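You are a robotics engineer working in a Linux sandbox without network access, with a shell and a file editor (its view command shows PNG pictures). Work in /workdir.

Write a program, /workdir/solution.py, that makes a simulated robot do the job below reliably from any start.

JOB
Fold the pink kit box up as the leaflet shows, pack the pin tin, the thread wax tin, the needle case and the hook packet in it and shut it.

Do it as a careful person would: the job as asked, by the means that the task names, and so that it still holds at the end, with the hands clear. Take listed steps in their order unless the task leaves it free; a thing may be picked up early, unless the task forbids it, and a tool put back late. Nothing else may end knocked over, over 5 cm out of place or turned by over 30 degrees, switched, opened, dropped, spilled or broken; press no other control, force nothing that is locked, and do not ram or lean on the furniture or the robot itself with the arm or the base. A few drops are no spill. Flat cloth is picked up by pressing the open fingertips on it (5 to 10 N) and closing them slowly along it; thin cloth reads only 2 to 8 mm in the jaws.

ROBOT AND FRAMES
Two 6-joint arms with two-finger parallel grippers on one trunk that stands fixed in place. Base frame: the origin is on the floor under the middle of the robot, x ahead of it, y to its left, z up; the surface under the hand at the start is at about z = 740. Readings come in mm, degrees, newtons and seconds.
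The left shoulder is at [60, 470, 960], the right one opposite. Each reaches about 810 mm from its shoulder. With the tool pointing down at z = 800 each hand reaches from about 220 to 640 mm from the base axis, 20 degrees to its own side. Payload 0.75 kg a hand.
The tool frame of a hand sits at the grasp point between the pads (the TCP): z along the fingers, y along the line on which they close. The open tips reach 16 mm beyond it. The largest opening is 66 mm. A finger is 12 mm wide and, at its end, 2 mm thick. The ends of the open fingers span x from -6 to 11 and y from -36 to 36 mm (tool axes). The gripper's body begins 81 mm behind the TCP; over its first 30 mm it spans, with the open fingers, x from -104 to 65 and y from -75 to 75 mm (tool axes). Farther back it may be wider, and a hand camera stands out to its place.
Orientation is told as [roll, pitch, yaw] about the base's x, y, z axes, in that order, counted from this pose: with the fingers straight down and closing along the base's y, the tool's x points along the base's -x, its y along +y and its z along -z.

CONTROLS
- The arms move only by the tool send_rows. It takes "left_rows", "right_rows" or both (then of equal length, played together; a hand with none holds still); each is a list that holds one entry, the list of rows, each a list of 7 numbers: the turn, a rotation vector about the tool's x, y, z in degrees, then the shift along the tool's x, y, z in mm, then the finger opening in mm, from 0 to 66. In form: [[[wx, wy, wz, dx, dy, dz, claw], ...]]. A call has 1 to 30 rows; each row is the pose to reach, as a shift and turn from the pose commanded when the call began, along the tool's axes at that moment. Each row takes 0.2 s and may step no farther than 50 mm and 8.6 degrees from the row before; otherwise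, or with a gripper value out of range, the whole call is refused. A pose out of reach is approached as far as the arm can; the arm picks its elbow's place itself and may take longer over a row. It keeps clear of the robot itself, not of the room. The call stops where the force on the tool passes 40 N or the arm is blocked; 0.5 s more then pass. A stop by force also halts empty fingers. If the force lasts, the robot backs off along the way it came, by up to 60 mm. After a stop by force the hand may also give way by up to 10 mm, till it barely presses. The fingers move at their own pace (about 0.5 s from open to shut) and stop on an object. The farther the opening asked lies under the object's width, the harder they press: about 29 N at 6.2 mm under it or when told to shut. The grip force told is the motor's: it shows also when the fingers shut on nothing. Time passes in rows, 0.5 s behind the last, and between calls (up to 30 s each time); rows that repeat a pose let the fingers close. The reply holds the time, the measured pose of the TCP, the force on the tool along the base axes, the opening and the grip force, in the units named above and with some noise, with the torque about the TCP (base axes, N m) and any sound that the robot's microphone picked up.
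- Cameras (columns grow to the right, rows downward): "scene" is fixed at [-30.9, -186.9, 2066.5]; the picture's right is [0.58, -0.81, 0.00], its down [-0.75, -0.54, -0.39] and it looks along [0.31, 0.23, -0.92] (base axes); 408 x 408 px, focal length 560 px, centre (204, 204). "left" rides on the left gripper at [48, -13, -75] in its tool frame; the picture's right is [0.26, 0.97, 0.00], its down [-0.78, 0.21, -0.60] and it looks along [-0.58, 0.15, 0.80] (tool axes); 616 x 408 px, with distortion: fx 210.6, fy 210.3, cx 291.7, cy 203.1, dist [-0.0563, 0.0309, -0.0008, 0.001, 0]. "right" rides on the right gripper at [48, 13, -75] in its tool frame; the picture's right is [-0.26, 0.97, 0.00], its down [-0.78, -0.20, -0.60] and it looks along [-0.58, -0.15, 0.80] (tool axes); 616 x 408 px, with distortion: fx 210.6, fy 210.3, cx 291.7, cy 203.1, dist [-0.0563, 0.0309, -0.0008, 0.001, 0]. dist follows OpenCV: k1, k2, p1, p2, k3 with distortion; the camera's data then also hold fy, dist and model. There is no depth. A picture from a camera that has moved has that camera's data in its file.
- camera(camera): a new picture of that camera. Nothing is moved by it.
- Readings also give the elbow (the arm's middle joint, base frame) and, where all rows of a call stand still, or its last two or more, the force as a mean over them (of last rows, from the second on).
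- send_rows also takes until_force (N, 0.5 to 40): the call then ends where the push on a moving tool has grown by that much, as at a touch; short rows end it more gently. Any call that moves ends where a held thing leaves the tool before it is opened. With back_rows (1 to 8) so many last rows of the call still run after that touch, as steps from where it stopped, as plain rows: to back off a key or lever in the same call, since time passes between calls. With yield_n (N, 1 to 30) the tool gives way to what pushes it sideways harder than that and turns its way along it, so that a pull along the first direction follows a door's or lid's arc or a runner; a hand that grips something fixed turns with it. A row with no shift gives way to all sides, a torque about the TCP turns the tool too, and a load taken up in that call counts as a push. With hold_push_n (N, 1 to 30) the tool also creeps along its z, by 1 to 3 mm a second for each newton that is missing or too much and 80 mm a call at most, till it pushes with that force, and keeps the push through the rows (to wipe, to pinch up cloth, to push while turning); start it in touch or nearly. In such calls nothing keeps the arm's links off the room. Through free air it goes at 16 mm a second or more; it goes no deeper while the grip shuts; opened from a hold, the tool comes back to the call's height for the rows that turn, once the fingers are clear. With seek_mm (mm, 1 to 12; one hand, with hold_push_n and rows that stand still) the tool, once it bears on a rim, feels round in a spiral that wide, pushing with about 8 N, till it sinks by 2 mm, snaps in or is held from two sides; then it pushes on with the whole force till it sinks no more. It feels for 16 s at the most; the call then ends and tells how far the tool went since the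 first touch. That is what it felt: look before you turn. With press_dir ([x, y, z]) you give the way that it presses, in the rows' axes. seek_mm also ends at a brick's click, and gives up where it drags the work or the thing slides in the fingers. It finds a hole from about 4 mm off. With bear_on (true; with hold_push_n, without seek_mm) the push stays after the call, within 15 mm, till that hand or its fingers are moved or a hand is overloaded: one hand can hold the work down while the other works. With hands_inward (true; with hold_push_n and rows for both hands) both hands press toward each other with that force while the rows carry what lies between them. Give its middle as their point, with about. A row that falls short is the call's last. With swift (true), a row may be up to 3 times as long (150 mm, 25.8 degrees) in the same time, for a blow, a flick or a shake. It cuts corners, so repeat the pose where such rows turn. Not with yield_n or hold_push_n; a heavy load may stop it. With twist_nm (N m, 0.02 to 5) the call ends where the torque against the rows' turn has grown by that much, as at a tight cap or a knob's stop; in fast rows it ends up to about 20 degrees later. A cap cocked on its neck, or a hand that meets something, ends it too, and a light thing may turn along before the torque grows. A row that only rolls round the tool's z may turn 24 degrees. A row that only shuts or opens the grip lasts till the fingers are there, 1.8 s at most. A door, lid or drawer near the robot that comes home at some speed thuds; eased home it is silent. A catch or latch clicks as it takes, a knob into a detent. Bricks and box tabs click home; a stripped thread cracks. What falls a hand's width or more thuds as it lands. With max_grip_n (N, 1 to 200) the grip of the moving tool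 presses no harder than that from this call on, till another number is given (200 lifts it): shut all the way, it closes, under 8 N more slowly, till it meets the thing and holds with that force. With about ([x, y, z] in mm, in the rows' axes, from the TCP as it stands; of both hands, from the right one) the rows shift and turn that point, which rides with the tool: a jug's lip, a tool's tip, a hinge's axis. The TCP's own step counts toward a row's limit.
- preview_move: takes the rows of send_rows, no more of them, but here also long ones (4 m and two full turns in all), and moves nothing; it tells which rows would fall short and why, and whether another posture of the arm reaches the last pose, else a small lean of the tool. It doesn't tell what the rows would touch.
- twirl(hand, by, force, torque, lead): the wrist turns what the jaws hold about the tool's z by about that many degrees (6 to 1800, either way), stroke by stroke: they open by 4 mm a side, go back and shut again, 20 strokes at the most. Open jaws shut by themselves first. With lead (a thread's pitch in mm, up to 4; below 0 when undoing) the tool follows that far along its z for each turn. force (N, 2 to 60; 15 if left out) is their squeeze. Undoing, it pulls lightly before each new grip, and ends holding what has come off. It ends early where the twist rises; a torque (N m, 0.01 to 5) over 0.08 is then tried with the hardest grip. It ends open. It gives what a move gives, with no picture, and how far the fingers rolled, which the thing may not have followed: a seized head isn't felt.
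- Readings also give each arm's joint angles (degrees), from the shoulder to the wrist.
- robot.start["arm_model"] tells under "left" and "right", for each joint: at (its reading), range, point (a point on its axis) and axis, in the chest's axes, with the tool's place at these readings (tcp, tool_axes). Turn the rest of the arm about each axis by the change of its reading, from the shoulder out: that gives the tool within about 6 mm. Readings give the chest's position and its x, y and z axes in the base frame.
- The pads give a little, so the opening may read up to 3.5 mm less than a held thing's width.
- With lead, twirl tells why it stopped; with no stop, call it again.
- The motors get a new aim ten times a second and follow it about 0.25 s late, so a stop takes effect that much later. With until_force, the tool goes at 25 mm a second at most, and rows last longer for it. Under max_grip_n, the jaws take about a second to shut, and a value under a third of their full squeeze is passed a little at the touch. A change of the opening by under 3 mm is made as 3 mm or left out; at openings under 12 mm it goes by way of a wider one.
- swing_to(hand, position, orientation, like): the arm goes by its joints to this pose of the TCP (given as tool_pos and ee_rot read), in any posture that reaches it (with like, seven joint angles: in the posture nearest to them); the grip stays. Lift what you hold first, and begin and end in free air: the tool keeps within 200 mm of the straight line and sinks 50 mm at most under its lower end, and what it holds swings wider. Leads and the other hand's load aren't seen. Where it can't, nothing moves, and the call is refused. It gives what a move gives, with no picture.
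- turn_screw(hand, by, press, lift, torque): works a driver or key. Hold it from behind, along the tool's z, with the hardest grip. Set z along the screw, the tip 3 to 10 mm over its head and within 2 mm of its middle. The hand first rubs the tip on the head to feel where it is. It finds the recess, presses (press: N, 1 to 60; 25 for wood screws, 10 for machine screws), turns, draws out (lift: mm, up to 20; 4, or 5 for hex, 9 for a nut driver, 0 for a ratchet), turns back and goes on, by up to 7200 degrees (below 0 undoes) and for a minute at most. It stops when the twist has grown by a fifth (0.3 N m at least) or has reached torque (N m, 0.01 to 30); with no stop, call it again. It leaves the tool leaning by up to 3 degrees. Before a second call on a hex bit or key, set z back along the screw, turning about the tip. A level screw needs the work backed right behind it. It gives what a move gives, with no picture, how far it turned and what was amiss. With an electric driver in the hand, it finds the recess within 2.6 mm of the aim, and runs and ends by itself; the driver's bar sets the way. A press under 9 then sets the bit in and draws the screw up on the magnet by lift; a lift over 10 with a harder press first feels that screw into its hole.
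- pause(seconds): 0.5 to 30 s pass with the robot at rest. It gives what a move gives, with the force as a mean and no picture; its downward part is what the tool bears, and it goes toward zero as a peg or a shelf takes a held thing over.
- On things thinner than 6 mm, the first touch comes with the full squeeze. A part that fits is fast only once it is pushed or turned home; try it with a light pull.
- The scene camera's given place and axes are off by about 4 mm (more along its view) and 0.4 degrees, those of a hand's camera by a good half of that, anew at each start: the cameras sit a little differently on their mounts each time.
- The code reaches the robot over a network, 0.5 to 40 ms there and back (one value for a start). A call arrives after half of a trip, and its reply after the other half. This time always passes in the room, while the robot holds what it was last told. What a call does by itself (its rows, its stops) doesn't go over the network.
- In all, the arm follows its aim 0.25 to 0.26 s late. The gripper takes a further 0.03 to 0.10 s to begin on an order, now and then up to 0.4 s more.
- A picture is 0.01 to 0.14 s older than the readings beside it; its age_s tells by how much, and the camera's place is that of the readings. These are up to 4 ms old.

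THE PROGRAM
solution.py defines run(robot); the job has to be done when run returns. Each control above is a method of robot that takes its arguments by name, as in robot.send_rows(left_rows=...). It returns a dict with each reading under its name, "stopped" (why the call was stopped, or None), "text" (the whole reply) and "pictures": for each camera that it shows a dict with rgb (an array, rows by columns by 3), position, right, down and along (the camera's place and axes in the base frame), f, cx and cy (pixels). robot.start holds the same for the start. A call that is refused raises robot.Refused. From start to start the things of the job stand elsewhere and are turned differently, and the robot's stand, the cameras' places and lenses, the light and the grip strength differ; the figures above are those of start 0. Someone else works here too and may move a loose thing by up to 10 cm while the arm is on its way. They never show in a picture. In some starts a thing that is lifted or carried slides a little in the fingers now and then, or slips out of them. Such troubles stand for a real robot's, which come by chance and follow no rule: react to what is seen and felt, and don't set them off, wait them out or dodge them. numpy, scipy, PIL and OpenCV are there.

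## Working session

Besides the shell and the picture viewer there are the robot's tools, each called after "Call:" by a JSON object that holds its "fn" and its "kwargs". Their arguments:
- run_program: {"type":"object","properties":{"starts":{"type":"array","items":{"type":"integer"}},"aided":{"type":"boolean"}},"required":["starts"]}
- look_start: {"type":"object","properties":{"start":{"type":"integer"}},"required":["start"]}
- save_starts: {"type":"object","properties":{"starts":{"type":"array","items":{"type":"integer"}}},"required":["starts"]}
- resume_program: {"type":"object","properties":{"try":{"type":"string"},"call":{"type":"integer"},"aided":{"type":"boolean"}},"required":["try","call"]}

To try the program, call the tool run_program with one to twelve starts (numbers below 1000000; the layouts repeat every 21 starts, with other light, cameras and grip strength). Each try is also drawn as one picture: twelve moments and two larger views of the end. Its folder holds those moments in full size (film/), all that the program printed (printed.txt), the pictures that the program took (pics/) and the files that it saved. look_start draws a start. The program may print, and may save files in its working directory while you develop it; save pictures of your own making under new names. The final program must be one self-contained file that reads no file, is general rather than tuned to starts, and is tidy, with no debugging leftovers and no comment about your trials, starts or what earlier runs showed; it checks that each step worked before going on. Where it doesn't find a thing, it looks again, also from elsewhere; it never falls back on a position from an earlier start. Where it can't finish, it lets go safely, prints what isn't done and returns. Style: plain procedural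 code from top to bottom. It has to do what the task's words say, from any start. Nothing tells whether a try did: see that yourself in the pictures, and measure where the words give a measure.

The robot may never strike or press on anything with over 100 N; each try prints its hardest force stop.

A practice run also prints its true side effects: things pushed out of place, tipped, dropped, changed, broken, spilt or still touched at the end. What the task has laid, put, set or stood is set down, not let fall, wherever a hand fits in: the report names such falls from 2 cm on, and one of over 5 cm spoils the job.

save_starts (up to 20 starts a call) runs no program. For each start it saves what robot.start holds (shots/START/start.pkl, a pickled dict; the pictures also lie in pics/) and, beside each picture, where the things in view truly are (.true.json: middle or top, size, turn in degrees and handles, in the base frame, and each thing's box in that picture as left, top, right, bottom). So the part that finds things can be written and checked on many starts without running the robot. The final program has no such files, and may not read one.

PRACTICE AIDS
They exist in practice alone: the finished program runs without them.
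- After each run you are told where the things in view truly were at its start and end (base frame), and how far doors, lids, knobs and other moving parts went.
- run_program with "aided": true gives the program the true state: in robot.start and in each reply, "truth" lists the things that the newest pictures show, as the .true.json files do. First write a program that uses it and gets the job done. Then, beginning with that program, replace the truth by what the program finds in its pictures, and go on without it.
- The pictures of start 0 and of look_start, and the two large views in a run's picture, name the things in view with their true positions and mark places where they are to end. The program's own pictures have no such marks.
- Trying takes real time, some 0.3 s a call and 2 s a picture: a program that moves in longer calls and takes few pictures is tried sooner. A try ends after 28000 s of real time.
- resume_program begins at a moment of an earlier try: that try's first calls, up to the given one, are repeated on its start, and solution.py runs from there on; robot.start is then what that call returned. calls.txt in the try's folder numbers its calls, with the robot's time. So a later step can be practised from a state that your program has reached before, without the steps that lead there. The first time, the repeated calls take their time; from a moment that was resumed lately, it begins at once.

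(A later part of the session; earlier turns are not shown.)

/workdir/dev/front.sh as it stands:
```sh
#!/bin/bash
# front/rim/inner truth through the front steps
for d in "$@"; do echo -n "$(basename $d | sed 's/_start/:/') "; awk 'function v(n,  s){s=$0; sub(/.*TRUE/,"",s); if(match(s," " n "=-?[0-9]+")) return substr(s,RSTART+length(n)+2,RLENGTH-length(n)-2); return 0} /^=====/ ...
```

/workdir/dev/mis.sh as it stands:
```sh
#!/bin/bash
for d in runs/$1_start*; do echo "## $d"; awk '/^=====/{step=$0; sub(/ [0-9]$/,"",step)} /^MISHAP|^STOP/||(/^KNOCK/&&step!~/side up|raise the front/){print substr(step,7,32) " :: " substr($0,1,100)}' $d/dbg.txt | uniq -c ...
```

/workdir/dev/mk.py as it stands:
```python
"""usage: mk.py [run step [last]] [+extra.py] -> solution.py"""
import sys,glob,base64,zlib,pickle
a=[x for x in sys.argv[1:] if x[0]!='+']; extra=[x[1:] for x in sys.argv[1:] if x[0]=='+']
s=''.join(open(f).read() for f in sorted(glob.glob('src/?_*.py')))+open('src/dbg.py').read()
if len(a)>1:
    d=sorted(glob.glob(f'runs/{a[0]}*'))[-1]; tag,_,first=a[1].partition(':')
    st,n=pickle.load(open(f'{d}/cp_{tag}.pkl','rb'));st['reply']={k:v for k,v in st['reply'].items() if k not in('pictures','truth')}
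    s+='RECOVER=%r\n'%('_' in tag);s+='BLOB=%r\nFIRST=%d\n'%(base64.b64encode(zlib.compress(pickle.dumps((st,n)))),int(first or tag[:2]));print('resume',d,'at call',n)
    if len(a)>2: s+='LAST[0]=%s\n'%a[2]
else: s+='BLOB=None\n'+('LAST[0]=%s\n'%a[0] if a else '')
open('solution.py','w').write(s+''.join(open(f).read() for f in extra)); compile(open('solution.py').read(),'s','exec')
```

Call:
{"fn": "run_program", "kwargs": {"starts": [55,77,94,2106,63,65,69,88], "aided": true}}

```text
start 55: the program ran to its end; ended at 311 s after 195 calls; force stops 0; side effects: none; picture: runs/098_start55/film.png
truly, at the start (base frame, mm): pink kit box middle [432.0, -75.0, 741.0], turned 12.0 degrees; pin tin middle [533.0, 375.0, 757.0], turned -85.0 degrees; pink kit box inside top [432.0, -73.0, 743.0], turned 12.0 degrees; thread wax tin middle [540.0, 296.0, 757.0], turned -85.0 degrees; needle case middle [462.0, 328.0, 757.0], turned -81.0 degrees; hook packet middle [389.0, 322.0, 757.0], turned -90.0 degrees; pink kit box left back ear middle [294.0, -7.0, 741.0], turned to 0.0 degrees (shut 90.0, open 0.0); pink kit box back wall middle [412.0, 19.0, 741.0], turned to -0.0 degrees (shut 90.0, open 0.0); pink kit box left side middle [314.0, -100.0, 741.0], turned to 0.0 degrees (shut 90.0, open 0.0); pink kit box left lid wing middle [285.0, 87.0, 741.0], turned to 0.0 degrees (shut 90.0, open 0.0); pink kit box lid middle [393.0, 108.0, 741.0], turned to 0.0 degrees (shut 90.0, open 0.0); pink kit box left front ear middle [335.0, -195.0, 741.0], turned to -0.0 degrees (shut 90.0, open 0.0); pink kit box front wall middle [452.0, -168.0, 741.0], turned to -0.0 degrees (shut 90.0, open 0.0); pink kit box right back ear middle [530.0, 44.0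, 741.0], turned to 0.0 degrees (shut 90.0, open 0.0); notions board middle [467.0, 329.0, 744.0], turned -85.0 degrees; pink kit box wall top middle [458.0, -195.0, 741.0], turned to -0.0 degrees (shut 90.0, open 0.0)
truly, at the end (base frame, mm): pink kit box middle [386.0, -120.0, 742.0], turned -24.0 degrees; pin tin middle [533.0, 375.0, 757.0], turned -85.0 degrees; pink kit box inside top [387.0, -119.0, 743.0], turned -24.0 degrees; thread wax tin middle [540.0, 296.0, 757.0], turned -85.0 degrees; needle case middle [462.0, 328.0, 757.0], turned -81.0 degrees; hook packet middle [389.0, 322.0, 757.0], turned -90.0 degrees; pink kit box inner wall middle [341.0, -222.0, 799.0], turned to 55.4 degrees (shut 90.0, open 0.0); pink kit box wall top middle [341.0, -223.0, 773.0], turned to 3.5 degrees (shut 90.0, open 0.0); pink kit box front wall middle [350.0, -203.0, 756.0], turned to 37.8 degrees (shut 90.0, open 0.0); notions board middle [467.0, 329.0, 744.0], turned -85.0 degrees; pink kit box left front ear middle [237.0, -160.0, 742.0], turned to 0.1 degrees (shut 90.0, open 0.0); pink kit box right front ear middle [457.0, -258.0, 742.0], turned to 0.1 degrees (shut 90.0, open 0.0); pink kit box left lid wing middle [363.0, 98.0, 742.0], turned to 0.1 degrees (shut 90.0, open 0.0); pink kit box left side middle [276.0, -71.0, 742.0], turned to 0.0 degrees (shut 90.0, open 0.0); pink kit box right side middle [497.0, -169.0, 742.0], turned to 0.1 degrees (shut 90.0, open 0.0); pink kit box lid flap middle [497.0, 129.0, 742.0], turned to 0.1 degrees (shut 90.0, open 0.0)
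truly, parts that move: pink kit box left back ear turns from 90 (shut) to 0 (open) degrees: 0 at the start, 0 to 0.1 on the way, 0.1 at the end; pink kit box back wall turns from 90 (shut) to 0 (open) degrees: -0 at the start, -0.1 to -0 on the way, -0 at the end; pink kit box left side turns from 90 (shut) to 0 (open) degrees: 0 at the start, 0 to 0 on the way, 0 at the end; pink kit box left lid wing turns from 90 (shut) to 0 (open) degrees: 0 at the start, 0 to 0.1 on the way, 0.1 at the end; pink kit box lid turns from 90 (shut) to 0 (open) degrees: 0 at the start, 0 to 0 on the way, 0 at the end; pink kit box left front ear turns from 90 (shut) to 0 (open) degrees: -0 at the start, -0 to 0.1 on the way, 0.1 at the end; pink kit box front wall turns from 90 (shut) to 0 (open) degrees: -0 at the start, -0 to 90.5 on the way, 37.8 at the end; pink kit box right back ear turns from 90 (shut) to 0 (open) degrees: 0 at the start, 0 to 0.1 on the way, 0.1 at the end

start 77: the program ran to its end; ended at 276 s after 157 calls; force stops 0; side effects: none; picture: runs/098_start77/film.png
truly, at the start (base frame, mm): pink kit box middle [400.0, -66.0, 741.0], turned -165.0 degrees; pin tin middle [528.0, 294.0, 757.0], turned -94.0 degrees; pink kit box inside top [401.0, -67.0, 743.0], turned -165.0 degrees; thread wax tin middle [523.0, 214.0, 757.0], turned -94.0 degrees; needle case middle [451.0, 259.0, 757.0], turned -90.0 degrees; hook packet middle [378.0, 263.0, 757.0], turned -99.0 degrees; pink kit box front wall middle [376.0, 27.0, 741.0], turned to -0.0 degrees (shut 90.0, open 0.0); pink kit box right side middle [284.0, -97.0, 741.0], turned to 0.0 degrees (shut 90.0, open 0.0); pink kit box right front ear middle [259.0, -3.0, 741.0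], turned to -0.0 degrees (shut 90.0, open 0.0); pink kit box wall top middle [368.0, 53.0, 741.0], turned to -0.0 degrees (shut 90.0, open 0.0); pink kit box inner wall middle [361.0, 79.0, 741.0], turned to -0.0 degrees (shut 90.0, open 0.0); pink kit box back wall middle [425.0, -158.0, 741.0], turned to -0.0 degrees (shut 90.0, open 0.0); pink kit box right back ear middle [309.0, -189.0, 741.0], turned to 0.0 degrees (shut 90.0, open 0.0); pink kit box left side middle [517.0, -34.0, 741.0], turned to 0.0 degrees (shut 90.0, open 0.0); notions board middle [456.0, 258.0, 744.0], turned -94.0 degrees; pink kit box left front ear middle [491.0, 60.0, 741.0], turned to -0.0 degrees (shut 90.0, open 0.0)
truly, at the end (base frame, mm): pink kit box middle [386.0, -31.0, 742.0], turned 172.0 degrees; pin tin middle [528.0, 294.0, 757.0], turned -94.0 degrees; pink kit box inside top [386.0, -33.0, 743.0], turned 172.0 degrees; thread wax tin middle [523.0, 214.0, 757.0], turned -94.0 degrees; needle case middle [451.0, 259.0, 757.0], turned -90.0 degrees; hook packet middle [378.0, 263.0, 757.0], turned -99.0 degrees; pink kit box lid flap middle [346.0, -301.0, 742.0], turned to 0.0 degrees (shut 90.0, open 0.0); pink kit box right lid wing middle [249.0, -202.0, 742.0], turned to 0.1 degrees (shut 90.0, open 0.0); pink kit box lid middle [359.0, -215.0, 742.0], turned to 0.0 degrees (shut 90.0, open 0.0); notions board middle [456.0, 258.0, 744.0], turned -94.0 degrees; pink kit box left lid wing middle [467.0, -234.0, 742.0], turned to 0.1 degrees (shut 90.0, open 0.0); pink kit box right back ear middle [253.0, -108.0, 742.0], turned to 0.0 degrees (shut 90.0, open 0.0); pink kit box back wall middle [372.0, -126.0, 742.0], turned to -0.0 degrees (shut 90.0, open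 0.0); pink kit box inner wall middle [402.0, 80.0, 799.0], turned to 56.7 degrees (shut 90.0, open 0.0); pink kit box right front ear middle [281.0, 83.0, 742.0], turned to 0.1 degrees (shut 90.0, open 0.0); pink kit box wall top middle [402.0, 80.0, 773.0], turned to 1.4 degrees (shut 90.0, open 0.0)
truly, parts that move: pink kit box front wall turns from 90 (shut) to 0 (open) degrees: -0 at the start, -0.1 to 91.4 on the way, 38.2 at the end; pink kit box right side turns from 90 (shut) to 0 (open) degrees: 0 at the start, 0 to 0.4 on the way, 0.4 at the end; pink kit box right front ear turns from 90 (shut) to 0 (open) degrees: -0 at the start, -0 to 0.1 on the way, 0.1 at the end; pink kit box wall top turns from 90 (shut) to 0 (open) degrees: -0 at the start, -0 to 14.4 on the way, 1.4 at the end; pink kit box inner wall turns from 90 (shut) to 0 (open) degrees: -0 at the start, -0 to 100 on the way, 56.7 at the end; pink kit box back wall turns from 90 (shut) to 0 (open) degrees: -0 at the start, -0.1 to -0 on the way, -0 at the end; pink kit box right back ear turns from 90 (shut) to 0 (open) degrees: 0 at the start, 0 to 0 on the way, 0 at the end; pink kit box left side turns from 90 (shut) to 0 (open) degrees: 0 at the start, 0 to 0 on the way, 0 at the end

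start 94: the program ran to its end; ended at 300 s after 182 calls; force stops 0; side effects: none; picture: runs/098_start94/film.png
truly, at the start (base frame, mm): pink kit box middle [377.0, -125.0, 741.0], turned -6.0 degrees; pin tin middle [533.0, 330.0, 757.0], turned -84.0 degrees; pink kit box inside top [377.0, -123.0, 743.0], turned -6.0 degrees; thread wax tin middle [542.0, 251.0, 757.0], turned -84.0 degrees; needle case middle [463.0, 282.0, 757.0], turned -80.0 degrees; hook packet middle [391.0, 274.0, 757.0], turned -89.0 degrees; pink kit box back wall middle [386.0, -29.0, 741.0], turned to -0.0 degrees (shut 90.0, open 0.0); pink kit box lid middle [395.0, 61.0, 741.0], turned to 0.0 degrees (shut 90.0, open 0.0); pink kit box left back ear middle [266.0, -18.0, 741.0], turned to 0.0 degrees (shut 90.0, open 0.0); pink kit box left lid wing middle [286.0, 75.0, 741.0], turned to 0.0 degrees (shut 90.0, open 0.0); pink kit box left side middle [257.0, -113.0, 741.0], turned to 0.0 degrees (shut 90.0, open 0.0); pink kit box right back ear middle [506.0, -42.0, 741.0], turned to 0.0 degrees (shut 90.0, open 0.0); pink kit box lid flap middle [404.0, 146.0, 741.0], turned to 0.0 degrees (shut 90.0, open 0.0); pink kit box right lid wing middle [505.0, 53.0, 741.0], turned to 0.0 degrees (shut 90.0, open 0.0); pink kit box right side middle [497.0, -136.0, 741.0], turned to 0.0 degrees (shut 90.0, open 0.0); pink kit box front wall middle [367.0, -220.0, 741.0], turned to -0.0 degrees (shut 90.0, open 0.0)
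truly, at the end (base frame, mm): pink kit box middle [383.0, -124.0, 742.0], turned -24.0 degrees; pin tin middle [533.0, 330.0, 757.0], turned -84.0 degrees; pink kit box inside top [384.0, -123.0, 743.0], turned -24.0 degrees; thread wax tin middle [542.0, 251.0, 757.0], turned -84.0 degrees; needle case middle [463.0, 282.0, 757.0], turned -80.0 degrees; hook packet middle [391.0, 274.0, 757.0], turned -89.0 degrees; pink kit box inner wall middle [339.0, -227.0, 799.0], turned to 56.6 degrees (shut 90.0, open 0.0); pink kit box wall top middle [339.0, -227.0, 774.0], turned to 1.4 degrees (shut 90.0, open 0.0); pink kit box front wall middle [347.0, -207.0, 757.0], turned to 38.5 degrees (shut 90.0, open 0.0); pink kit box left front ear middle [234.0, -166.0, 742.0], turned to 0.0 degrees (shut 90.0, open 0.0); notions board middle [468.0, 283.0, 744.0], turned -84.0 degrees; pink kit box right front ear middle [455.0, -262.0, 742.0], turned to 0.1 degrees (shut 90.0, open 0.0); pink kit box left lid wing middle [358.0, 93.0, 742.0], turned to 0.1 degrees (shut 90.0, open 0.0); pink kit box left side middle [273.0, -76.0, 742.0], turned to 0.2 degrees (shut 90.0, open 0.0); pink kit box right side middle [494.0, -173.0, 742.0], turned to 0.6 degrees (shut 90.0, open 0.0); pink kit box lid flap middle [492.0, 125.0, 742.0], turned to 0.0 degrees (shut 90.0, open 0.0)
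truly, parts that move: pink kit box back wall turns from 90 (shut) to 0 (open) degrees: -0 at the start, -0 to -0 on the way, -0 at the end; pink kit box lid turns from 90 (shut) to 0 (open) degrees: 0 at the start, 0 to 0 on the way, 0 at the end; pink kit box left back ear turns from 90 (shut) to 0 (open) degrees: 0 at the start, 0 to 0 on the way, 0 at the end; pink kit box left lid wing turns from 90 (shut) to 0 (open) degrees: 0 at the start, 0 to 0.1 on the way, 0.1 at the end; pink kit box left side turns from 90 (shut) to 0 (open) degrees: 0 at the start, 0 to 0.2 on the way, 0.2 at the end; pink kit box right back ear turns from 90 (shut) to 0 (open) degrees: 0 at the start, 0 to 0.1 on the way, 0.1 at the end; pink kit box lid flap turns from 90 (shut) to 0 (open) degrees: 0 at the start, 0 to 0 on the way, 0 at the end; pink kit box right lid wing turns from 90 (shut) to 0 (open) degrees: 0 at the start, 0 to 0.1 on the way, 0.1 at the end

start 2106: the program ran to its end; ended at 220 s after 110 calls; force stops 0; side effects: none; picture: runs/098_start2106/film.png
truly, at the start (base frame, mm): pink kit box middle [346.0, -118.0, 741.0], turned 162.0 degrees; pin tin middle [533.0, 315.0, 757.0], turned -92.0 degrees; pink kit box inside top [346.0, -120.0, 743.0], turned 162.0 degrees; thread wax tin middle [531.0, 235.0, 757.0], turned -92.0 degrees; needle case middle [457.0, 277.0, 757.0], turned -88.0 degrees; hook packet middle [384.0, 279.0, 757.0], turned -97.0 degrees; pink kit box front wall middle [376.0, -27.0, 741.0], turned to -0.0 degrees (shut 90.0, open 0.0); pink kit box wall top middle [385.0, -1.0, 741.0], turned to -0.0 degrees (shut 90.0, open 0.0); pink kit box right side middle [232.0, -80.0, 741.0], turned to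 -0.0 degrees (shut 90.0, open 0.0); pink kit box back wall middle [316.0, -209.0, 741.0], turned to -0.0 degrees (shut 90.0, open 0.0); pink kit box inner wall middle [393.0, 24.0, 741.0], turned to -0.0 degrees (shut 90.0, open 0.0); pink kit box right front ear middle [262.0, 12.0, 741.0], turned to -0.0 degrees (shut 90.0, open 0.0); pink kit box left side middle [461.0, -156.0, 741.0], turned to 0.0 degrees (shut 90.0, open 0.0); pink kit box left front ear middle [491.0, -64.0, 741.0], turned to -0.0 degrees (shut 90.0, open 0.0); pink kit box right back ear middle [202.0, -171.0, 741.0], turned to 0.0 degrees (shut 90.0, open 0.0); pink kit box left back ear middle [431.0, -247.0, 741.0], turned to 0.0 degrees (shut 90.0, open 0.0)
truly, at the end (base frame, mm): pink kit box middle [398.0, -37.0, 742.0], turned 166.0 degrees; pin tin middle [533.0, 315.0, 757.0], turned -92.0 degrees; pink kit box inside top [398.0, -39.0, 743.0], turned 166.0 degrees; thread wax tin middle [531.0, 235.0, 757.0], turned -92.0 degrees; needle case middle [457.0, 277.0, 757.0], turned -88.0 degrees; hook packet middle [384.0, 279.0, 757.0], turned -97.0 degrees; pink kit box lid flap middle [333.0, -302.0, 742.0], turned to 0.1 degrees (shut 90.0, open 0.0); pink kit box lid middle [354.0, -218.0, 742.0], turned to 0.0 degrees (shut 90.0, open 0.0); pink kit box right lid wing middle [246.0, -195.0, 742.0], turned to 0.1 degrees (shut 90.0, open 0.0); notions board middle [462.0, 277.0, 744.0], turned -92.0 degrees; pink kit box left lid wing middle [460.0, -247.0, 742.0], turned to 0.1 degrees (shut 90.0, open 0.0); pink kit box back wall middle [375.0, -130.0, 742.0], turned to -0.0 degrees (shut 90.0, open 0.0); pink kit box right back ear middle [258.0, -101.0, 742.0], turned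 to 0.0 degrees (shut 90.0, open 0.0); pink kit box right front ear middle [304.0, 86.0, 742.0], turned to 0.1 degrees (shut 90.0, open 0.0); pink kit box inner wall middle [425.0, 75.0, 796.0], turned to 57.8 degrees (shut 90.0, open 0.0); pink kit box left back ear middle [492.0, -158.0, 742.0], turned to 0.0 degrees (shut 90.0, open 0.0)
truly, parts that move: pink kit box front wall turns from 90 (shut) to 0 (open) degrees: -0 at the start, -0.1 to 79 on the way, 33.9 at the end; pink kit box wall top turns from 90 (shut) to 0 (open) degrees: -0 at the start, -0.2 to 14.4 on the way, 1.3 at the end; pink kit box right side turns from 90 (shut) to 0 (open) degrees: -0 at the start, -0 to 1 on the way, 1 at the end; pink kit box back wall turns from 90 (shut) to 0 (open) degrees: -0 at the start, -0 to -0 on the way, -0 at the end; pink kit box inner wall turns from 90 (shut) to 0 (open) degrees: -0 at the start, -0 to 101.6 on the way, 57.8 at the end; pink kit box right front ear turns from 90 (shut) to 0 (open) degrees: -0 at the start, -0 to 0.1 on the way, 0.1 at the end; pink kit box left side turns from 90 (shut) to 0 (open) degrees: 0 at the start, 0 to 0.1 on the way, 0.1 at the end; pink kit box left front ear turns from 90 (shut) to 0 (open) degrees: -0 at the start, -0 to -0 on the way, 0 at the end

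start 63: the program ran to its end; ended at 367 s after 227 calls; force stops 0; side effects: none; picture: runs/098_start63/film.png
truly, at the start (base frame, mm): pink kit box middle [385.0, -101.0, 741.0], turned 22.0 degrees; pin tin middle [511.0, 339.0, 757.0], turned -87.0 degrees; pink kit box inside top [384.0, -99.0, 743.0], turned 22.0 degrees; thread wax tin middle [516.0, 259.0, 757.0], turned -87.0 degrees; needle case middle [439.0, 295.0, 757.0], turned -83.0 degrees; hook packet middle [366.0, 290.0, 757.0], turned -92.0 degrees; pink kit box back wall middle [349.0, -12.0, 741.0], turned to -0.0 degrees (shut 90.0, open 0.0); pink kit box left back ear middle [237.0, -58.0, 741.0], turned to 0.0 degrees (shut 90.0, open 0.0); pink kit box left side middle [273.0, -146.0, 741.0], turned to 0.0 degrees (shut 90.0, open 0.0); notions board middle [444.0, 295.0, 744.0], turned -87.0 degrees; pink kit box lid middle [315.0, 72.0, 741.0], turned to 0.0 degrees (shut 90.0, open 0.0); pink kit box front wall middle [421.0, -189.0, 741.0], turned to -0.0 degrees (shut 90.0, open 0.0); pink kit box right back ear middle [460.0, 33.0, 741.0], turned to 0.0 degrees (shut 90.0, open 0.0); pink kit box right side middle [497.0, -55.0, 741.0], turned to 0.0 degrees (shut 90.0, open 0.0); pink kit box left lid wing middle [211.0, 33.0, 741.0], turned to 0.0 degrees (shut 90.0, open 0.0); pink kit box wall top middle [431.0, -215.0, 741.0], turned to -0.0 degrees (shut 90.0, open 0.0)
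truly, at the end (base frame, mm): pink kit box middle [387.0, -122.0, 742.0], turned -22.0 degrees; pin tin middle [511.0, 339.0, 757.0], turned -87.0 degrees; pink kit box inside top [387.0, -121.0, 743.0], turned -22.0 degrees; thread wax tin middle [516.0, 259.0, 757.0], turned -87.0 degrees; needle case middle [439.0, 295.0, 757.0], turned -83.0 degrees; hook packet middle [366.0, 290.0, 757.0], turned -92.0 degrees; pink kit box inner wall middle [343.0, -227.0, 797.0], turned to 57.6 degrees (shut 90.0, open 0.0); pink kit box wall top middle [344.0, -227.0, 772.0], turned to 1.4 degrees (shut 90.0, open 0.0); pink kit box front wall middle [352.0, -206.0, 756.0], turned to 35.8 degrees (shut 90.0, open 0.0); notions board middle [444.0, 295.0, 744.0], turned -87.0 degrees; pink kit box left front ear middle [238.0, -166.0, 742.0], turned to 0.0 degrees (shut 90.0, open 0.0); pink kit box right front ear middle [461.0, -258.0, 742.0], turned to 0.0 degrees (shut 90.0, open 0.0); pink kit box left lid wing middle [357.0, 95.0, 742.0], turned to 0.1 degrees (shut 90.0, open 0.0); pink kit box left side middle [275.0, -76.0, 742.0], turned to 0.3 degrees (shut 90.0, open 0.0); pink kit box right side middle [498.0, -168.0, 742.0], turned to 0.2 degrees (shut 90.0, open 0.0); pink kit box lid flap middle [490.0, 130.0, 742.0], turned to 0.1 degrees (shut 90.0, open 0.0)
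truly, parts that move: pink kit box back wall turns from 90 (shut) to 0 (open) degrees: -0 at the start, -0 to -0 on the way, -0 at the end; pink kit box left back ear turns from 90 (shut) to 0 (open) degrees: 0 at the start, 0 to 0 on the way, 0 at the end; pink kit box left side turns from 90 (shut) to 0 (open) degrees: 0 at the start, 0 to 0.3 on the way, 0.3 at the end; pink kit box lid turns from 90 (shut) to 0 (open) degrees: 0 at the start, 0 to 0 on the way, -0 at the end; pink kit box front wall turns from 90 (shut) to 0 (open) degrees: -0 at the start, -0.1 to 79 on the way, 35.8 at the end; pink kit box right back ear turns from 90 (shut) to 0 (open) degrees: 0 at the start, 0 to 0.1 on the way, 0.1 at the end; pink kit box right side turns from 90 (shut) to 0 (open) degrees: 0 at the start, 0 to 0.2 on the way, 0.2 at the end; pink kit box left lid wing turns from 90 (shut) to 0 (open) degrees: 0 at the start, 0 to 0.1 on the way, 0.1 at the end

start 65: the program ran to its end; ended at 275 s after 155 calls; force stops 0; side effects: none; picture: runs/098_start65/film.png
truly, at the start (base frame, mm): pink kit box middle [396.0, -115.0, 741.0], turned -163.0 degrees; pin tin middle [516.0, 344.0, 757.0], turned -71.0 degrees; pink kit box inside top [397.0, -116.0, 743.0], turned -163.0 degrees; thread wax tin middle [542.0, 268.0, 757.0], turned -71.0 degrees; needle case middle [458.0, 282.0, 757.0], turned -67.0 degrees; hook packet middle [389.0, 258.0, 757.0], turned -76.0 degrees; pink kit box front wall middle [368.0, -23.0, 741.0], turned to -0.0 degrees (shut 90.0, open 0.0); pink kit box wall top middle [360.0, 3.0, 741.0], turned to -0.0 degrees (shut 90.0, open 0.0); pink kit box inner wall middle [352.0, 29.0, 741.0], turned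 to -0.0 degrees (shut 90.0, open 0.0); pink kit box right front ear middle [252.0, -57.0, 741.0], turned to -0.0 degrees (shut 90.0, open 0.0); pink kit box right side middle [281.0, -150.0, 741.0], turned to 0.0 degrees (shut 90.0, open 0.0); pink kit box left front ear middle [482.0, 14.0, 741.0], turned to -0.0 degrees (shut 90.0, open 0.0); pink kit box left side middle [511.0, -79.0, 741.0], turned to 0.0 degrees (shut 90.0, open 0.0); pink kit box back wall middle [424.0, -206.0, 741.0], turned to -0.0 degrees (shut 90.0, open 0.0); pink kit box right back ear middle [309.0, -241.0, 741.0], turned to 0.0 degrees (shut 90.0, open 0.0); pink kit box left back ear middle [539.0, -170.0, 741.0], turned to 0.0 degrees (shut 90.0, open 0.0)
truly, at the end (base frame, mm): pink kit box middle [386.0, -33.0, 742.0], turned 170.0 degrees; pin tin middle [516.0, 344.0, 757.0], turned -71.0 degrees; pink kit box inside top [385.0, -35.0, 743.0], turned 170.0 degrees; thread wax tin middle [542.0, 268.0, 757.0], turned -71.0 degrees; needle case middle [458.0, 282.0, 757.0], turned -67.0 degrees; hook packet middle [389.0, 258.0, 757.0], turned -76.0 degrees; pink kit box lid flap middle [336.0, -301.0, 742.0], turned to 0.0 degrees (shut 90.0, open 0.0); pink kit box right lid wing middle [243.0, -199.0, 742.0], turned to 0.1 degrees (shut 90.0, open 0.0); pink kit box lid middle [352.0, -216.0, 742.0], turned to 0.1 degrees (shut 90.0, open 0.0); notions board middle [462.0, 283.0, 744.0], turned -71.0 degrees; pink kit box left lid wing middle [460.0, -239.0, 742.0], turned to 0.1 degrees (shut 90.0, open 0.0); pink kit box back wall middle [368.0, -127.0, 742.0], turned to -0.1 degrees (shut 90.0, open 0.0); pink kit box right back ear middle [250.0, -105.0, 742.0], turned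 to 0.1 degrees (shut 90.0, open 0.0); pink kit box inner wall middle [407.0, 81.0, 795.0], turned to 59.0 degrees (shut 90.0, open 0.0); pink kit box right front ear middle [285.0, 85.0, 742.0], turned to 0.1 degrees (shut 90.0, open 0.0); pink kit box wall top middle [406.0, 80.0, 770.0], turned to 1.3 degrees (shut 90.0, open 0.0)
truly, parts that move: pink kit box front wall turns from 90 (shut) to 0 (open) degrees: -0 at the start, -0.1 to 81.5 on the way, 33.5 at the end; pink kit box wall top turns from 90 (shut) to 0 (open) degrees: -0 at the start, -0 to 14.3 on the way, 1.3 at the end; pink kit box inner wall turns from 90 (shut) to 0 (open) degrees: -0 at the start, -0 to 103.6 on the way, 59 at the end; pink kit box right front ear turns from 90 (shut) to 0 (open) degrees: -0 at the start, -0 to 0.1 on the way, 0.1 at the end; pink kit box right side turns from 90 (shut) to 0 (open) degrees: 0 at the start, 0 to 0.3 on the way, 0.3 at the end; pink kit box left front ear turns from 90 (shut) to 0 (open) degrees: -0 at the start, -0 to 0.1 on the way, 0.1 at the end; pink kit box left side turns from 90 (shut) to 0 (open) degrees: 0 at the start, 0 to 0.1 on the way, 0.1 at the end; pink kit box back wall turns from 90 (shut) to 0 (open) degrees: -0 at the start, -0.1 to -0 on the way, -0.1 at the end

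start 69: the program ran to its end; ended at 208 s after 108 calls; force stops 0; side effects: none; picture: runs/098_start69/film.png
truly, at the start (base frame, mm): pink kit box middle [346.0, -118.0, 741.0], turned 162.0 degrees; pin tin middle [533.0, 315.0, 757.0], turned -92.0 degrees; pink kit box inside top [346.0, -120.0, 743.0], turned 162.0 degrees; thread wax tin middle [531.0, 235.0, 757.0], turned -92.0 degrees; needle case middle [457.0, 277.0, 757.0], turned -88.0 degrees; hook packet middle [384.0, 279.0, 757.0], turned -97.0 degrees; pink kit box front wall middle [376.0, -27.0, 741.0], turned to -0.0 degrees (shut 90.0, open 0.0); pink kit box wall top middle [385.0, -1.0, 741.0], turned to -0.0 degrees (shut 90.0, open 0.0); pink kit box inner wall middle [393.0, 24.0, 741.0], turned to -0.0 degrees (shut 90.0, open 0.0); notions board middle [462.0, 277.0, 744.0], turned -92.0 degrees; pink kit box right side middle [232.0, -80.0, 741.0], turned to -0.0 degrees (shut 90.0, open 0.0); pink kit box right front ear middle [262.0, 12.0, 741.0], turned to -0.0 degrees (shut 90.0, open 0.0); pink kit box back wall middle [316.0, -209.0, 741.0], turned to -0.0 degrees (shut 90.0, open 0.0); pink kit box left side middle [461.0, -156.0, 741.0], turned to 0.0 degrees (shut 90.0, open 0.0); pink kit box left front ear middle [491.0, -64.0, 741.0], turned to -0.0 degrees (shut 90.0, open 0.0); pink kit box right back ear middle [202.0, -171.0, 741.0], turned to 0.0 degrees (shut 90.0, open 0.0)
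truly, at the end (base frame, mm): pink kit box middle [397.0, -40.0, 742.0], turned 166.0 degrees; pin tin middle [533.0, 315.0, 757.0], turned -92.0 degrees; pink kit box inside top [396.0, -42.0, 743.0], turned 166.0 degrees; thread wax tin middle [531.0, 235.0, 757.0], turned -92.0 degrees; needle case middle [457.0, 277.0, 757.0], turned -88.0 degrees; hook packet middle [384.0, 279.0, 757.0], turned -97.0 degrees; pink kit box lid flap middle [329.0, -304.0, 742.0], turned to 0.1 degrees (shut 90.0, open 0.0); pink kit box lid middle [350.0, -221.0, 742.0], turned to 0.1 degrees (shut 90.0, open 0.0); pink kit box right lid wing middle [243.0, -196.0, 742.0], turned to 0.1 degrees (shut 90.0, open 0.0); notions board middle [462.0, 277.0, 744.0], turned -92.0 degrees; pink kit box left lid wing middle [456.0, -251.0, 742.0], turned to 0.1 degrees (shut 90.0, open 0.0); pink kit box back wall middle [373.0, -133.0, 742.0], turned to -0.1 degrees (shut 90.0, open 0.0); pink kit box right back ear middle [256.0, -102.0, 742.0], turned to 0.1 degrees (shut 90.0, open 0.0); pink kit box right front ear middle [304.0, 84.0, 742.0], turned to 0.1 degrees (shut 90.0, open 0.0); pink kit box inner wall middle [425.0, 71.0, 795.0], turned to 59.4 degrees (shut 90.0, open 0.0); pink kit box left back ear middle [489.0, -163.0, 742.0], turned to 0.0 degrees (shut 90.0, open 0.0)
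truly, parts that move: pink kit box front wall turns from 90 (shut) to 0 (open) degrees: -0 at the start, -0.1 to 81.3 on the way, 33.5 at the end; pink kit box wall top turns from 90 (shut) to 0 (open) degrees: -0 at the start, -0 to 14.6 on the way, 1.3 at the end; pink kit box inner wall turns from 90 (shut) to 0 (open) degrees: -0 at the start, -0 to 104.2 on the way, 59.4 at the end; pink kit box right side turns from 90 (shut) to 0 (open) degrees: -0 at the start, -0 to 0.2 on the way, 0.2 at the end; pink kit box right front ear turns from 90 (shut) to 0 (open) degrees: -0 at the start, -0 to 0.1 on the way, 0.1 at the end; pink kit box back wall turns from 90 (shut) to 0 (open) degrees: -0 at the start, -0.1 to 0.1 on the way, -0.1 at the end; pink kit box left side turns from 90 (shut) to 0 (open) degrees: 0 at the start, 0 to 0.1 on the way, 0.1 at the end; pink kit box left front ear turns from 90 (shut) to 0 (open) degrees: -0 at the start, -0 to 0.1 on the way, 0.1 at the end

start 88: the program ran to its end; ended at 251 s after 139 calls; force stops 0; side effects: none; picture: runs/098_start88/film.png
truly, at the start (base frame, mm): pink kit box middle [392.0, -108.0, 741.0], turned -177.0 degrees; pin tin middle [544.0, 319.0, 757.0], turned -87.0 degrees; pink kit box inside top [392.0, -109.0, 743.0], turned -177.0 degrees; thread wax tin middle [548.0, 239.0, 757.0], turned -87.0 degrees; needle case middle [471.0, 275.0, 757.0], turned -83.0 degrees; hook packet middle [398.0, 271.0, 757.0], turned -92.0 degrees; pink kit box right front ear middle [266.0, -17.0, 741.0], turned to -0.0 degrees (shut 90.0, open 0.0); pink kit box right side middle [271.0, -115.0, 741.0], turned to 0.0 degrees (shut 90.0, open 0.0); pink kit box front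 wall middle [386.0, -12.0, 741.0], turned to -0.0 degrees (shut 90.0, open 0.0); pink kit box wall top middle [385.0, 15.0, 741.0], turned to -0.0 degrees (shut 90.0, open 0.0); pink kit box inner wall middle [383.0, 42.0, 741.0], turned to -0.0 degrees (shut 90.0, open 0.0); pink kit box right back ear middle [277.0, -210.0, 741.0], turned to 0.0 degrees (shut 90.0, open 0.0); notions board middle [476.0, 275.0, 744.0], turned -87.0 degrees; pink kit box back wall middle [397.0, -203.0, 741.0], turned to -0.0 degrees (shut 90.0, open 0.0); pink kit box left front ear middle [507.0, -4.0, 741.0], turned to -0.0 degrees (shut 90.0, open 0.0); pink kit box left side middle [512.0, -101.0, 741.0], turned to 0.0 degrees (shut 90.0, open 0.0)
truly, at the end (base frame, mm): pink kit box middle [390.0, -36.0, 742.0], turned 170.0 degrees; pin tin middle [544.0, 319.0, 757.0], turned -87.0 degrees; pink kit box inside top [390.0, -38.0, 743.0], turned 170.0 degrees; thread wax tin middle [548.0, 239.0, 757.0], turned -87.0 degrees; needle case middle [471.0, 275.0, 757.0], turned -83.0 degrees; hook packet middle [398.0, 271.0, 757.0], turned -92.0 degrees; pink kit box lid flap middle [341.0, -304.0, 742.0], turned to 0.0 degrees (shut 90.0, open 0.0); pink kit box right lid wing middle [248.0, -203.0, 742.0], turned to 0.1 degrees (shut 90.0, open 0.0); pink kit box lid middle [357.0, -220.0, 742.0], turned to 0.0 degrees (shut 90.0, open 0.0); notions board middle [476.0, 275.0, 744.0], turned -87.0 degrees; pink kit box left lid wing middle [464.0, -242.0, 742.0], turned to 0.1 degrees (shut 90.0, open 0.0); pink kit box right back ear middle [255.0, -108.0, 742.0], turned to 0.0 degrees (shut 90.0, open 0.0); pink kit box back wall middle [373.0, -131.0, 742.0], turned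 to -0.1 degrees (shut 90.0, open 0.0); pink kit box inner wall middle [411.0, 76.0, 797.0], turned to 58.9 degrees (shut 90.0, open 0.0); pink kit box right front ear middle [289.0, 81.0, 742.0], turned to 0.1 degrees (shut 90.0, open 0.0); pink kit box wall top middle [411.0, 75.0, 771.0], turned to 1.3 degrees (shut 90.0, open 0.0)
truly, parts that move: pink kit box right front ear turns from 90 (shut) to 0 (open) degrees: -0 at the start, -0 to 0.1 on the way, 0.1 at the end; pink kit box right side turns from 90 (shut) to 0 (open) degrees: 0 at the start, 0 to 0.4 on the way, 0.4 at the end; pink kit box front wall turns from 90 (shut) to 0 (open) degrees: -0 at the start, -0.1 to 85.2 on the way, 35.3 at the end; pink kit box wall top turns from 90 (shut) to 0 (open) degrees: -0 at the start, -0 to 14.5 on the way, 1.3 at the end; pink kit box inner wall turns from 90 (shut) to 0 (open) degrees: -0 at the start, -0 to 103.5 on the way, 58.9 at the end; pink kit box right back ear turns from 90 (shut) to 0 (open) degrees: 0 at the start, 0 to 0 on the way, 0 at the end; pink kit box back wall turns from 90 (shut) to 0 (open) degrees: -0 at the start, -0.1 to -0 on the way, -0.1 at the end; pink kit box left front ear turns from 90 (shut) to 0 (open) degrees: -0 at the start, -0 to 0.1 on the way, 0.1 at the end
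```

```bash
cd /workdir && dev/front.sh runs/098_*; dev/mis.sh 098 | grep -v "^##"
```

```text
098:2106 pr 0/10/52  up 78/10/48  he 79/9/47  fr 42/1/26  tw 31/11/101  he 31/10/102  fr 34/1/58  x0
098:55 pr 1/0/0  pr 1/16/30  up 89/7/16  he 90/6/15  fr 48/3/11  tw 33/14/96  he 33/12/97  fr 38/4/55  x0
098:63 pr 1/-1/0  pr 0/10/47  up 78/13/48  he 79/12/48  fr 42/1/26  tw 31/11/100  he 31/10/101  fr 36/1/58  x0
098:65 pr 0/7/60  up 80/10/50  he 82/9/49  fr 43/1/28  tw 29/10/103  he 29/10/104  fr 34/1/59  x0
098:69 pr 0/5/71  up 80/9/58  he 81/9/57  fr 43/1/34  tw 29/10/104  he 29/10/104  fr 34/1/59  x0
098:77 pr 0/11/41  up 90/6/24  he 91/5/22  fr 49/1/18  tw 32/11/99  he 33/10/100  fr 38/1/57  x0
098:88 pr 0/7/55  up 84/9/44  he 85/9/43  fr 46/1/26  tw 30/11/102  he 30/10/104  fr 35/1/59  x0
098:94 pr 0/-1/1  pr 0/12/43  up 78/14/45  he 82/11/43  fr 43/1/24  tw 33/11/98  he 33/10/100  fr 38/1/57  x0
```

```bash
cd /workdir && cp -r src bak/src_098 && python3 dev/final.py && cp solution.py bak/final_098.py && python3 dev/mk.py && cat dev/mis.sh dev/steps.sh
```

```text
unused top: []
2285 lines; over 130: 11
#!/bin/bash
for d in runs/$1_start*; do echo "## $d"; awk '/^=====/{step=$0; sub(/ [0-9]$/,"",step)} /^MISHAP|^STOP/||(/^KNOCK/&&step!~/side up|raise the front/){print substr(step,7,32) " :: " substr($0,1,100)}' $d/dbg.txt | uniq -c | cut -c6-; done
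#!/bin/bash
# compact trace of each prise: z/F/g/angle
for d in runs/$1_start*; do echo "## $d"; awk '/^=====/{s=$0; sub(/===== (fold the |raise the )?/,"",s)} /\] step /{if(!on){printf "%s:",substr(s,1,14)}; on=1; match($0,/err\[[^]]*\]/); e=substr($0,RSTART+4,RLENGTH-5); split(e,E," "); match($0,/ F[0-9]+/); f=substr($0,RSTART+2,RLENGTH-2); match($0,/ g[0-9]+/); g=substr($0,RSTART+2,RLENGTH-2); a=$NF; if(a!~/=/)a="0"; sub(/.*=/,"",a); printf " %d/%s/%s/%s",E[3],f,g,a} /\] prised /{on=0; print ""}' $d/dbg.txt; done
```

Call:
{"fn": "run_program", "kwargs": {"starts": [2110,2111,2112,2113,2114,2115,2116,2117,2118,2119,2120,2123]}}

```text
start 2110: the program ran to its end; ended at 1153 s after 640 calls; force stops 0; side effects: none; picture: runs/099_start2110/film.png
truly, at the start (base frame, mm): pink kit box middle [377.0, -125.0, 741.0], turned -6.0 degrees; pin tin middle [533.0, 330.0, 757.0], turned -84.0 degrees; pink kit box inside top [377.0, -123.0, 743.0], turned -6.0 degrees; thread wax tin middle [542.0, 251.0, 757.0], turned -84.0 degrees; needle case middle [463.0, 282.0, 757.0], turned -80.0 degrees; hook packet middle [391.0, 274.0, 757.0], turned -89.0 degrees; pink kit box left back ear middle [266.0, -18.0, 741.0], turned to 0.0 degrees (shut 90.0, open 0.0); pink kit box left lid wing middle [286.0, 75.0, 741.0], turned to 0.0 degrees (shut 90.0, open 0.0); pink kit box back wall middle [386.0, -29.0, 741.0], turned to -0.0 degrees (shut 90.0, open 0.0); pink kit box lid middle [395.0, 61.0, 741.0], turned to 0.0 degrees (shut 90.0, open 0.0); pink kit box left side middle [257.0, -113.0, 741.0], turned to 0.0 degrees (shut 90.0, open 0.0); notions board middle [468.0, 283.0, 744.0], turned -84.0 degrees; pink kit box lid flap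 middle [404.0, 146.0, 741.0], turned to 0.0 degrees (shut 90.0, open 0.0); pink kit box left front ear middle [247.0, -210.0, 741.0], turned to -0.0 degrees (shut 90.0, open 0.0); pink kit box right lid wing middle [505.0, 53.0, 741.0], turned to 0.0 degrees (shut 90.0, open 0.0); pink kit box right back ear middle [506.0, -42.0, 741.0], turned to 0.0 degrees (shut 90.0, open 0.0)
truly, at the end (base frame, mm): pink kit box middle [365.0, 32.0, 741.0], turned -121.0 degrees; pink kit box inside top [366.0, 31.0, 743.0], turned -121.0 degrees; notions board middle [468.0, 283.0, 744.0], turned -84.0 degrees; pink kit box wall top middle [306.0, 68.0, 790.0], turned to 86.3 degrees (shut 90.0, open 0.0); pink kit box left side middle [414.0, 115.0, 766.0], turned to 89.7 degrees (shut 90.0, open 0.0); pink kit box front wall middle [303.0, 69.0, 766.0], turned to 89.4 degrees (shut 90.0, open 0.0); pink kit box inner wall middle [309.0, 66.0, 766.0], turned to 92.8 degrees (shut 90.0, open 0.0); pink kit box lid flap middle [313.0, 63.0, 766.0], turned to 85.4 degrees (shut 90.0, open 0.0); pink kit box right side middle [315.0, -51.0, 766.0], turned to 89.7 degrees (shut 90.0, open 0.0); pink kit box right lid wing middle [322.0, -48.0, 769.0], turned to 94.5 degrees (shut 90.0, open 0.0); pink kit box lid middle [371.0, 29.0, 787.0], turned to 94.3 degrees (shut 90.0, open 0.0)
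truly, parts that move: pink kit box left back ear turns from 90 (shut) to 0 (open) degrees: 0 at the start, -12.3 to 147.5 on the way, 89.4 at the end; pink kit box left lid wing turns from 90 (shut) to 0 (open) degrees: 0 at the start, 0 to 162.6 on the way, 94.5 at the end; pink kit box back wall turns from 90 (shut) to 0 (open) degrees: -0 at the start, -1.1 to 90.6 on the way, 87.5 at the end; pink kit box lid turns from 90 (shut) to 0 (open) degrees: 0 at the start, -0.2 to 94.3 on the way, 94.3 at the end; pink kit box left side turns from 90 (shut) to 0 (open) degrees: 0 at the start, 0 to 140.4 on the way, 89.7 at the end; pink kit box lid flap turns from 90 (shut) to 0 (open) degrees: 0 at the start, 0 to 120.1 on the way, 85.4 at the end; pink kit box left front ear turns from 90 (shut) to 0 (open) degrees: -0 at the start, -12.3 to 142.4 on the way, 89.6 at the end; pink kit box right lid wing turns from 90 (shut) to 0 (open) degrees: 0 at the start, 0 to 163.3 on the way, 94.5 at the end
The box is folded, packed and shut.

start 2111: the program ran to its end; ended at 1135 s after 625 calls; force stops 1, the hardest at 40 N; side effects: none; picture: runs/099_start2111/film.png
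truly, at the start (base frame, mm): pink kit box middle [360.0, -65.0, 741.0], turned 30.0 degrees; pin tin middle [544.0, 311.0, 757.0], turned -94.0 degrees; pink kit box inside top [359.0, -63.0, 743.0], turned 30.0 degrees; thread wax tin middle [539.0, 232.0, 757.0], turned -94.0 degrees; needle case middle [467.0, 277.0, 757.0], turned -90.0 degrees; hook packet middle [394.0, 282.0, 757.0], turned -99.0 degrees; pink kit box front wall middle [409.0, -148.0, 741.0], turned to -0.0 degrees (shut 90.0, open 0.0); pink kit box back wall middle [312.0, 18.0, 741.0], turned to -0.0 degrees (shut 90.0, open 0.0); pink kit box left side middle [256.0, -126.0, 741.0], turned to 0.0 degrees (shut 90.0, open 0.0); pink kit box wall top middle [422.0, -171.0, 741.0], turned to -0.0 degrees (shut 90.0, open 0.0); pink kit box right side middle [464.0, -4.0, 741.0], turned to 0.0 degrees (shut 90.0, open 0.0); pink kit box left front ear middle [305.0, -210.0, 741.0], turned to -0.0 degrees (shut 90.0, open 0.0); pink kit box left back ear middle [208.0, -44.0, 741.0], turned to 0.0 degrees (shut 90.0, open 0.0); pink kit box inner wall middle [436.0, -194.0, 741.0], turned to -0.0 degrees (shut 90.0, open 0.0); pink kit box right front ear middle [513.0, -88.0, 741.0], turned to -0.0 degrees (shut 90.0, open 0.0); pink kit box right back ear middle [416.0, 78.0, 741.0], turned to 0.0 degrees (shut 90.0, open 0.0)
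truly, at the end (base frame, mm): pink kit box inside top [375.0, 38.0, 743.0], turned -120.0 degrees; notions board middle [472.0, 276.0, 744.0], turned -94.0 degrees; pink kit box wall top middle [315.0, 74.0, 790.0], turned to 86.2 degrees (shut 90.0, open 0.0); pink kit box left side middle [423.0, 122.0, 766.0], turned to 90.6 degrees (shut 90.0, open 0.0); pink kit box front wall middle [312.0, 75.0, 766.0], turned to 89.4 degrees (shut 90.0, open 0.0); pink kit box inner wall middle [318.0, 72.0, 766.0], turned to 92.9 degrees (shut 90.0, open 0.0); pink kit box lid flap middle [322.0, 70.0, 764.0], turned to 84.6 degrees (shut 90.0, open 0.0); pink kit box right side middle [325.0, -44.0, 766.0], turned to 89.9 degrees (shut 90.0, open 0.0); pink kit box right lid wing middle [333.0, -41.0, 768.0], turned to 95.8 degrees (shut 90.0, open 0.0); pink kit box lid middle [380.0, 36.0, 786.0], turned to 95.1 degrees (shut 90.0, open 0.0)
truly, parts that move: pink kit box front wall turns from 90 (shut) to 0 (open) degrees: -0 at the start, -0.1 to 90.7 on the way, 89.4 at the end; pink kit box back wall turns from 90 (shut) to 0 (open) degrees: -0 at the start, -1.3 to 90.6 on the way, 87.6 at the end; pink kit box left side turns from 90 (shut) to 0 (open) degrees: 0 at the start, 0 to 142.5 on the way, 90.6 at the end; pink kit box wall top turns from 90 (shut) to 0 (open) degrees: -0 at the start, -0.1 to 86.8 on the way, 86.2 at the end; pink kit box right side turns from 90 (shut) to 0 (open) degrees: 0 at the start, 0 to 137.1 on the way, 89.9 at the end; pink kit box left front ear turns from 90 (shut) to 0 (open) degrees: -0 at the start, -17.6 to 141.7 on the way, 89.6 at the end; pink kit box left back ear turns from 90 (shut) to 0 (open) degrees: 0 at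 the start, -17.6 to 145.9 on the way, 86.8 at the end; pink kit box inner wall turns from 90 (shut) to 0 (open) degrees: -0 at the start, -0 to 139.1 on the way, 92.9 at the end
The box is folded, packed and shut.

start 2112: the program ran to its end; ended at 1215 s after 667 calls; force stops 0; side effects: none; picture: runs/099_start2112/film.png
truly, at the start (base frame, mm): pink kit box middle [364.0, -96.0, 741.0], turned 25.0 degrees; pin tin middle [531.0, 312.0, 757.0], turned -103.0 degrees; pink kit box inside top [363.0, -94.0, 743.0], turned 25.0 degrees; thread wax tin middle [514.0, 234.0, 757.0], turned -103.0 degrees; needle case middle [449.0, 289.0, 757.0], turned -99.0 degrees; hook packet middle [378.0, 305.0, 757.0], turned -108.0 degrees; pink kit box back wall middle [323.0, -9.0, 741.0], turned to -0.0 degrees (shut 90.0, open 0.0); notions board middle [454.0, 288.0, 744.0], turned -103.0 degrees; pink kit box left side middle [255.0, -147.0, 741.0], turned to 0.0 degrees (shut 90.0, open 0.0); pink kit box left back ear middle [215.0, -61.0, 741.0], turned to 0.0 degrees (shut 90.0, open 0.0); pink kit box right side middle [473.0, -45.0, 741.0], turned to 0.0 degrees (shut 90.0, open 0.0); pink kit box right back ear middle [433.0, 41.0, 741.0], turned to 0.0 degrees (shut 90.0, open 0.0); pink kit box front wall middle [404.0, -183.0, 741.0], turned to -0.0 degrees (shut 90.0, open 0.0); pink kit box lid middle [285.0, 73.0, 741.0], turned to -0.0 degrees (shut 90.0, open 0.0); pink kit box wall top middle [416.0, -208.0, 741.0], turned to -0.0 degrees (shut 90.0, open 0.0); pink kit box left front ear middle [296.0, -235.0, 741.0], turned to -0.0 degrees (shut 90.0, open 0.0)
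truly, at the end (base frame, mm): pink kit box middle [364.0, 34.0, 741.0], turned -121.0 degrees; pink kit box inside top [365.0, 33.0, 743.0], turned -121.0 degrees; notions board middle [454.0, 288.0, 744.0], turned -103.0 degrees; pink kit box wall top middle [305.0, 69.0, 790.0], turned to 86.8 degrees (shut 90.0, open 0.0); pink kit box left side middle [413.0, 116.0, 766.0], turned to 91.6 degrees (shut 90.0, open 0.0); pink kit box front wall middle [302.0, 71.0, 766.0], turned to 89.4 degrees (shut 90.0, open 0.0); pink kit box inner wall middle [308.0, 67.0, 766.0], turned to 92.4 degrees (shut 90.0, open 0.0); pink kit box lid flap middle [312.0, 65.0, 765.0], turned to 85.2 degrees (shut 90.0, open 0.0); pink kit box right side middle [314.0, -49.0, 766.0], turned to 90.0 degrees (shut 90.0, open 0.0); pink kit box right lid wing middle [321.0, -46.0, 769.0], turned to 94.1 degrees (shut 90.0, open 0.0); pink kit box lid middle [370.0, 30.0, 787.0], turned to 94.5 degrees (shut 90.0, open 0.0)
truly, parts that move: pink kit box back wall turns from 90 (shut) to 0 (open) degrees: -0 at the start, -1.2 to 90.7 on the way, 87.5 at the end; pink kit box left side turns from 90 (shut) to 0 (open) degrees: 0 at the start, 0 to 142.9 on the way, 91.6 at the end; pink kit box left back ear turns from 90 (shut) to 0 (open) degrees: 0 at the start, -18.6 to 148 on the way, 87.9 at the end; pink kit box right side turns from 90 (shut) to 0 (open) degrees: 0 at the start, 0 to 135.1 on the way, 90 at the end; pink kit box right back ear turns from 90 (shut) to 0 (open) degrees: 0 at the start, -1.6 to 144.1 on the way, 89.4 at the end; pink kit box front wall turns from 90 (shut) to 0 (open) degrees: -0 at the start, -0.1 to 90.6 on the way, 89.4 at the end; pink kit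 box lid turns from 90 (shut) to 0 (open) degrees: -0 at the start, -0.2 to 94.5 on the way, 94.5 at the end; pink kit box wall top turns from 90 (shut) to 0 (open) degrees: -0 at the start, -0.3 to 88.4 on the way, 86.8 at the end
The box is folded, packed and shut.

start 2113: the program ran to its end; ended at 1092 s after 582 calls; force stops 0; side effects: none; picture: runs/099_start2113/film.png
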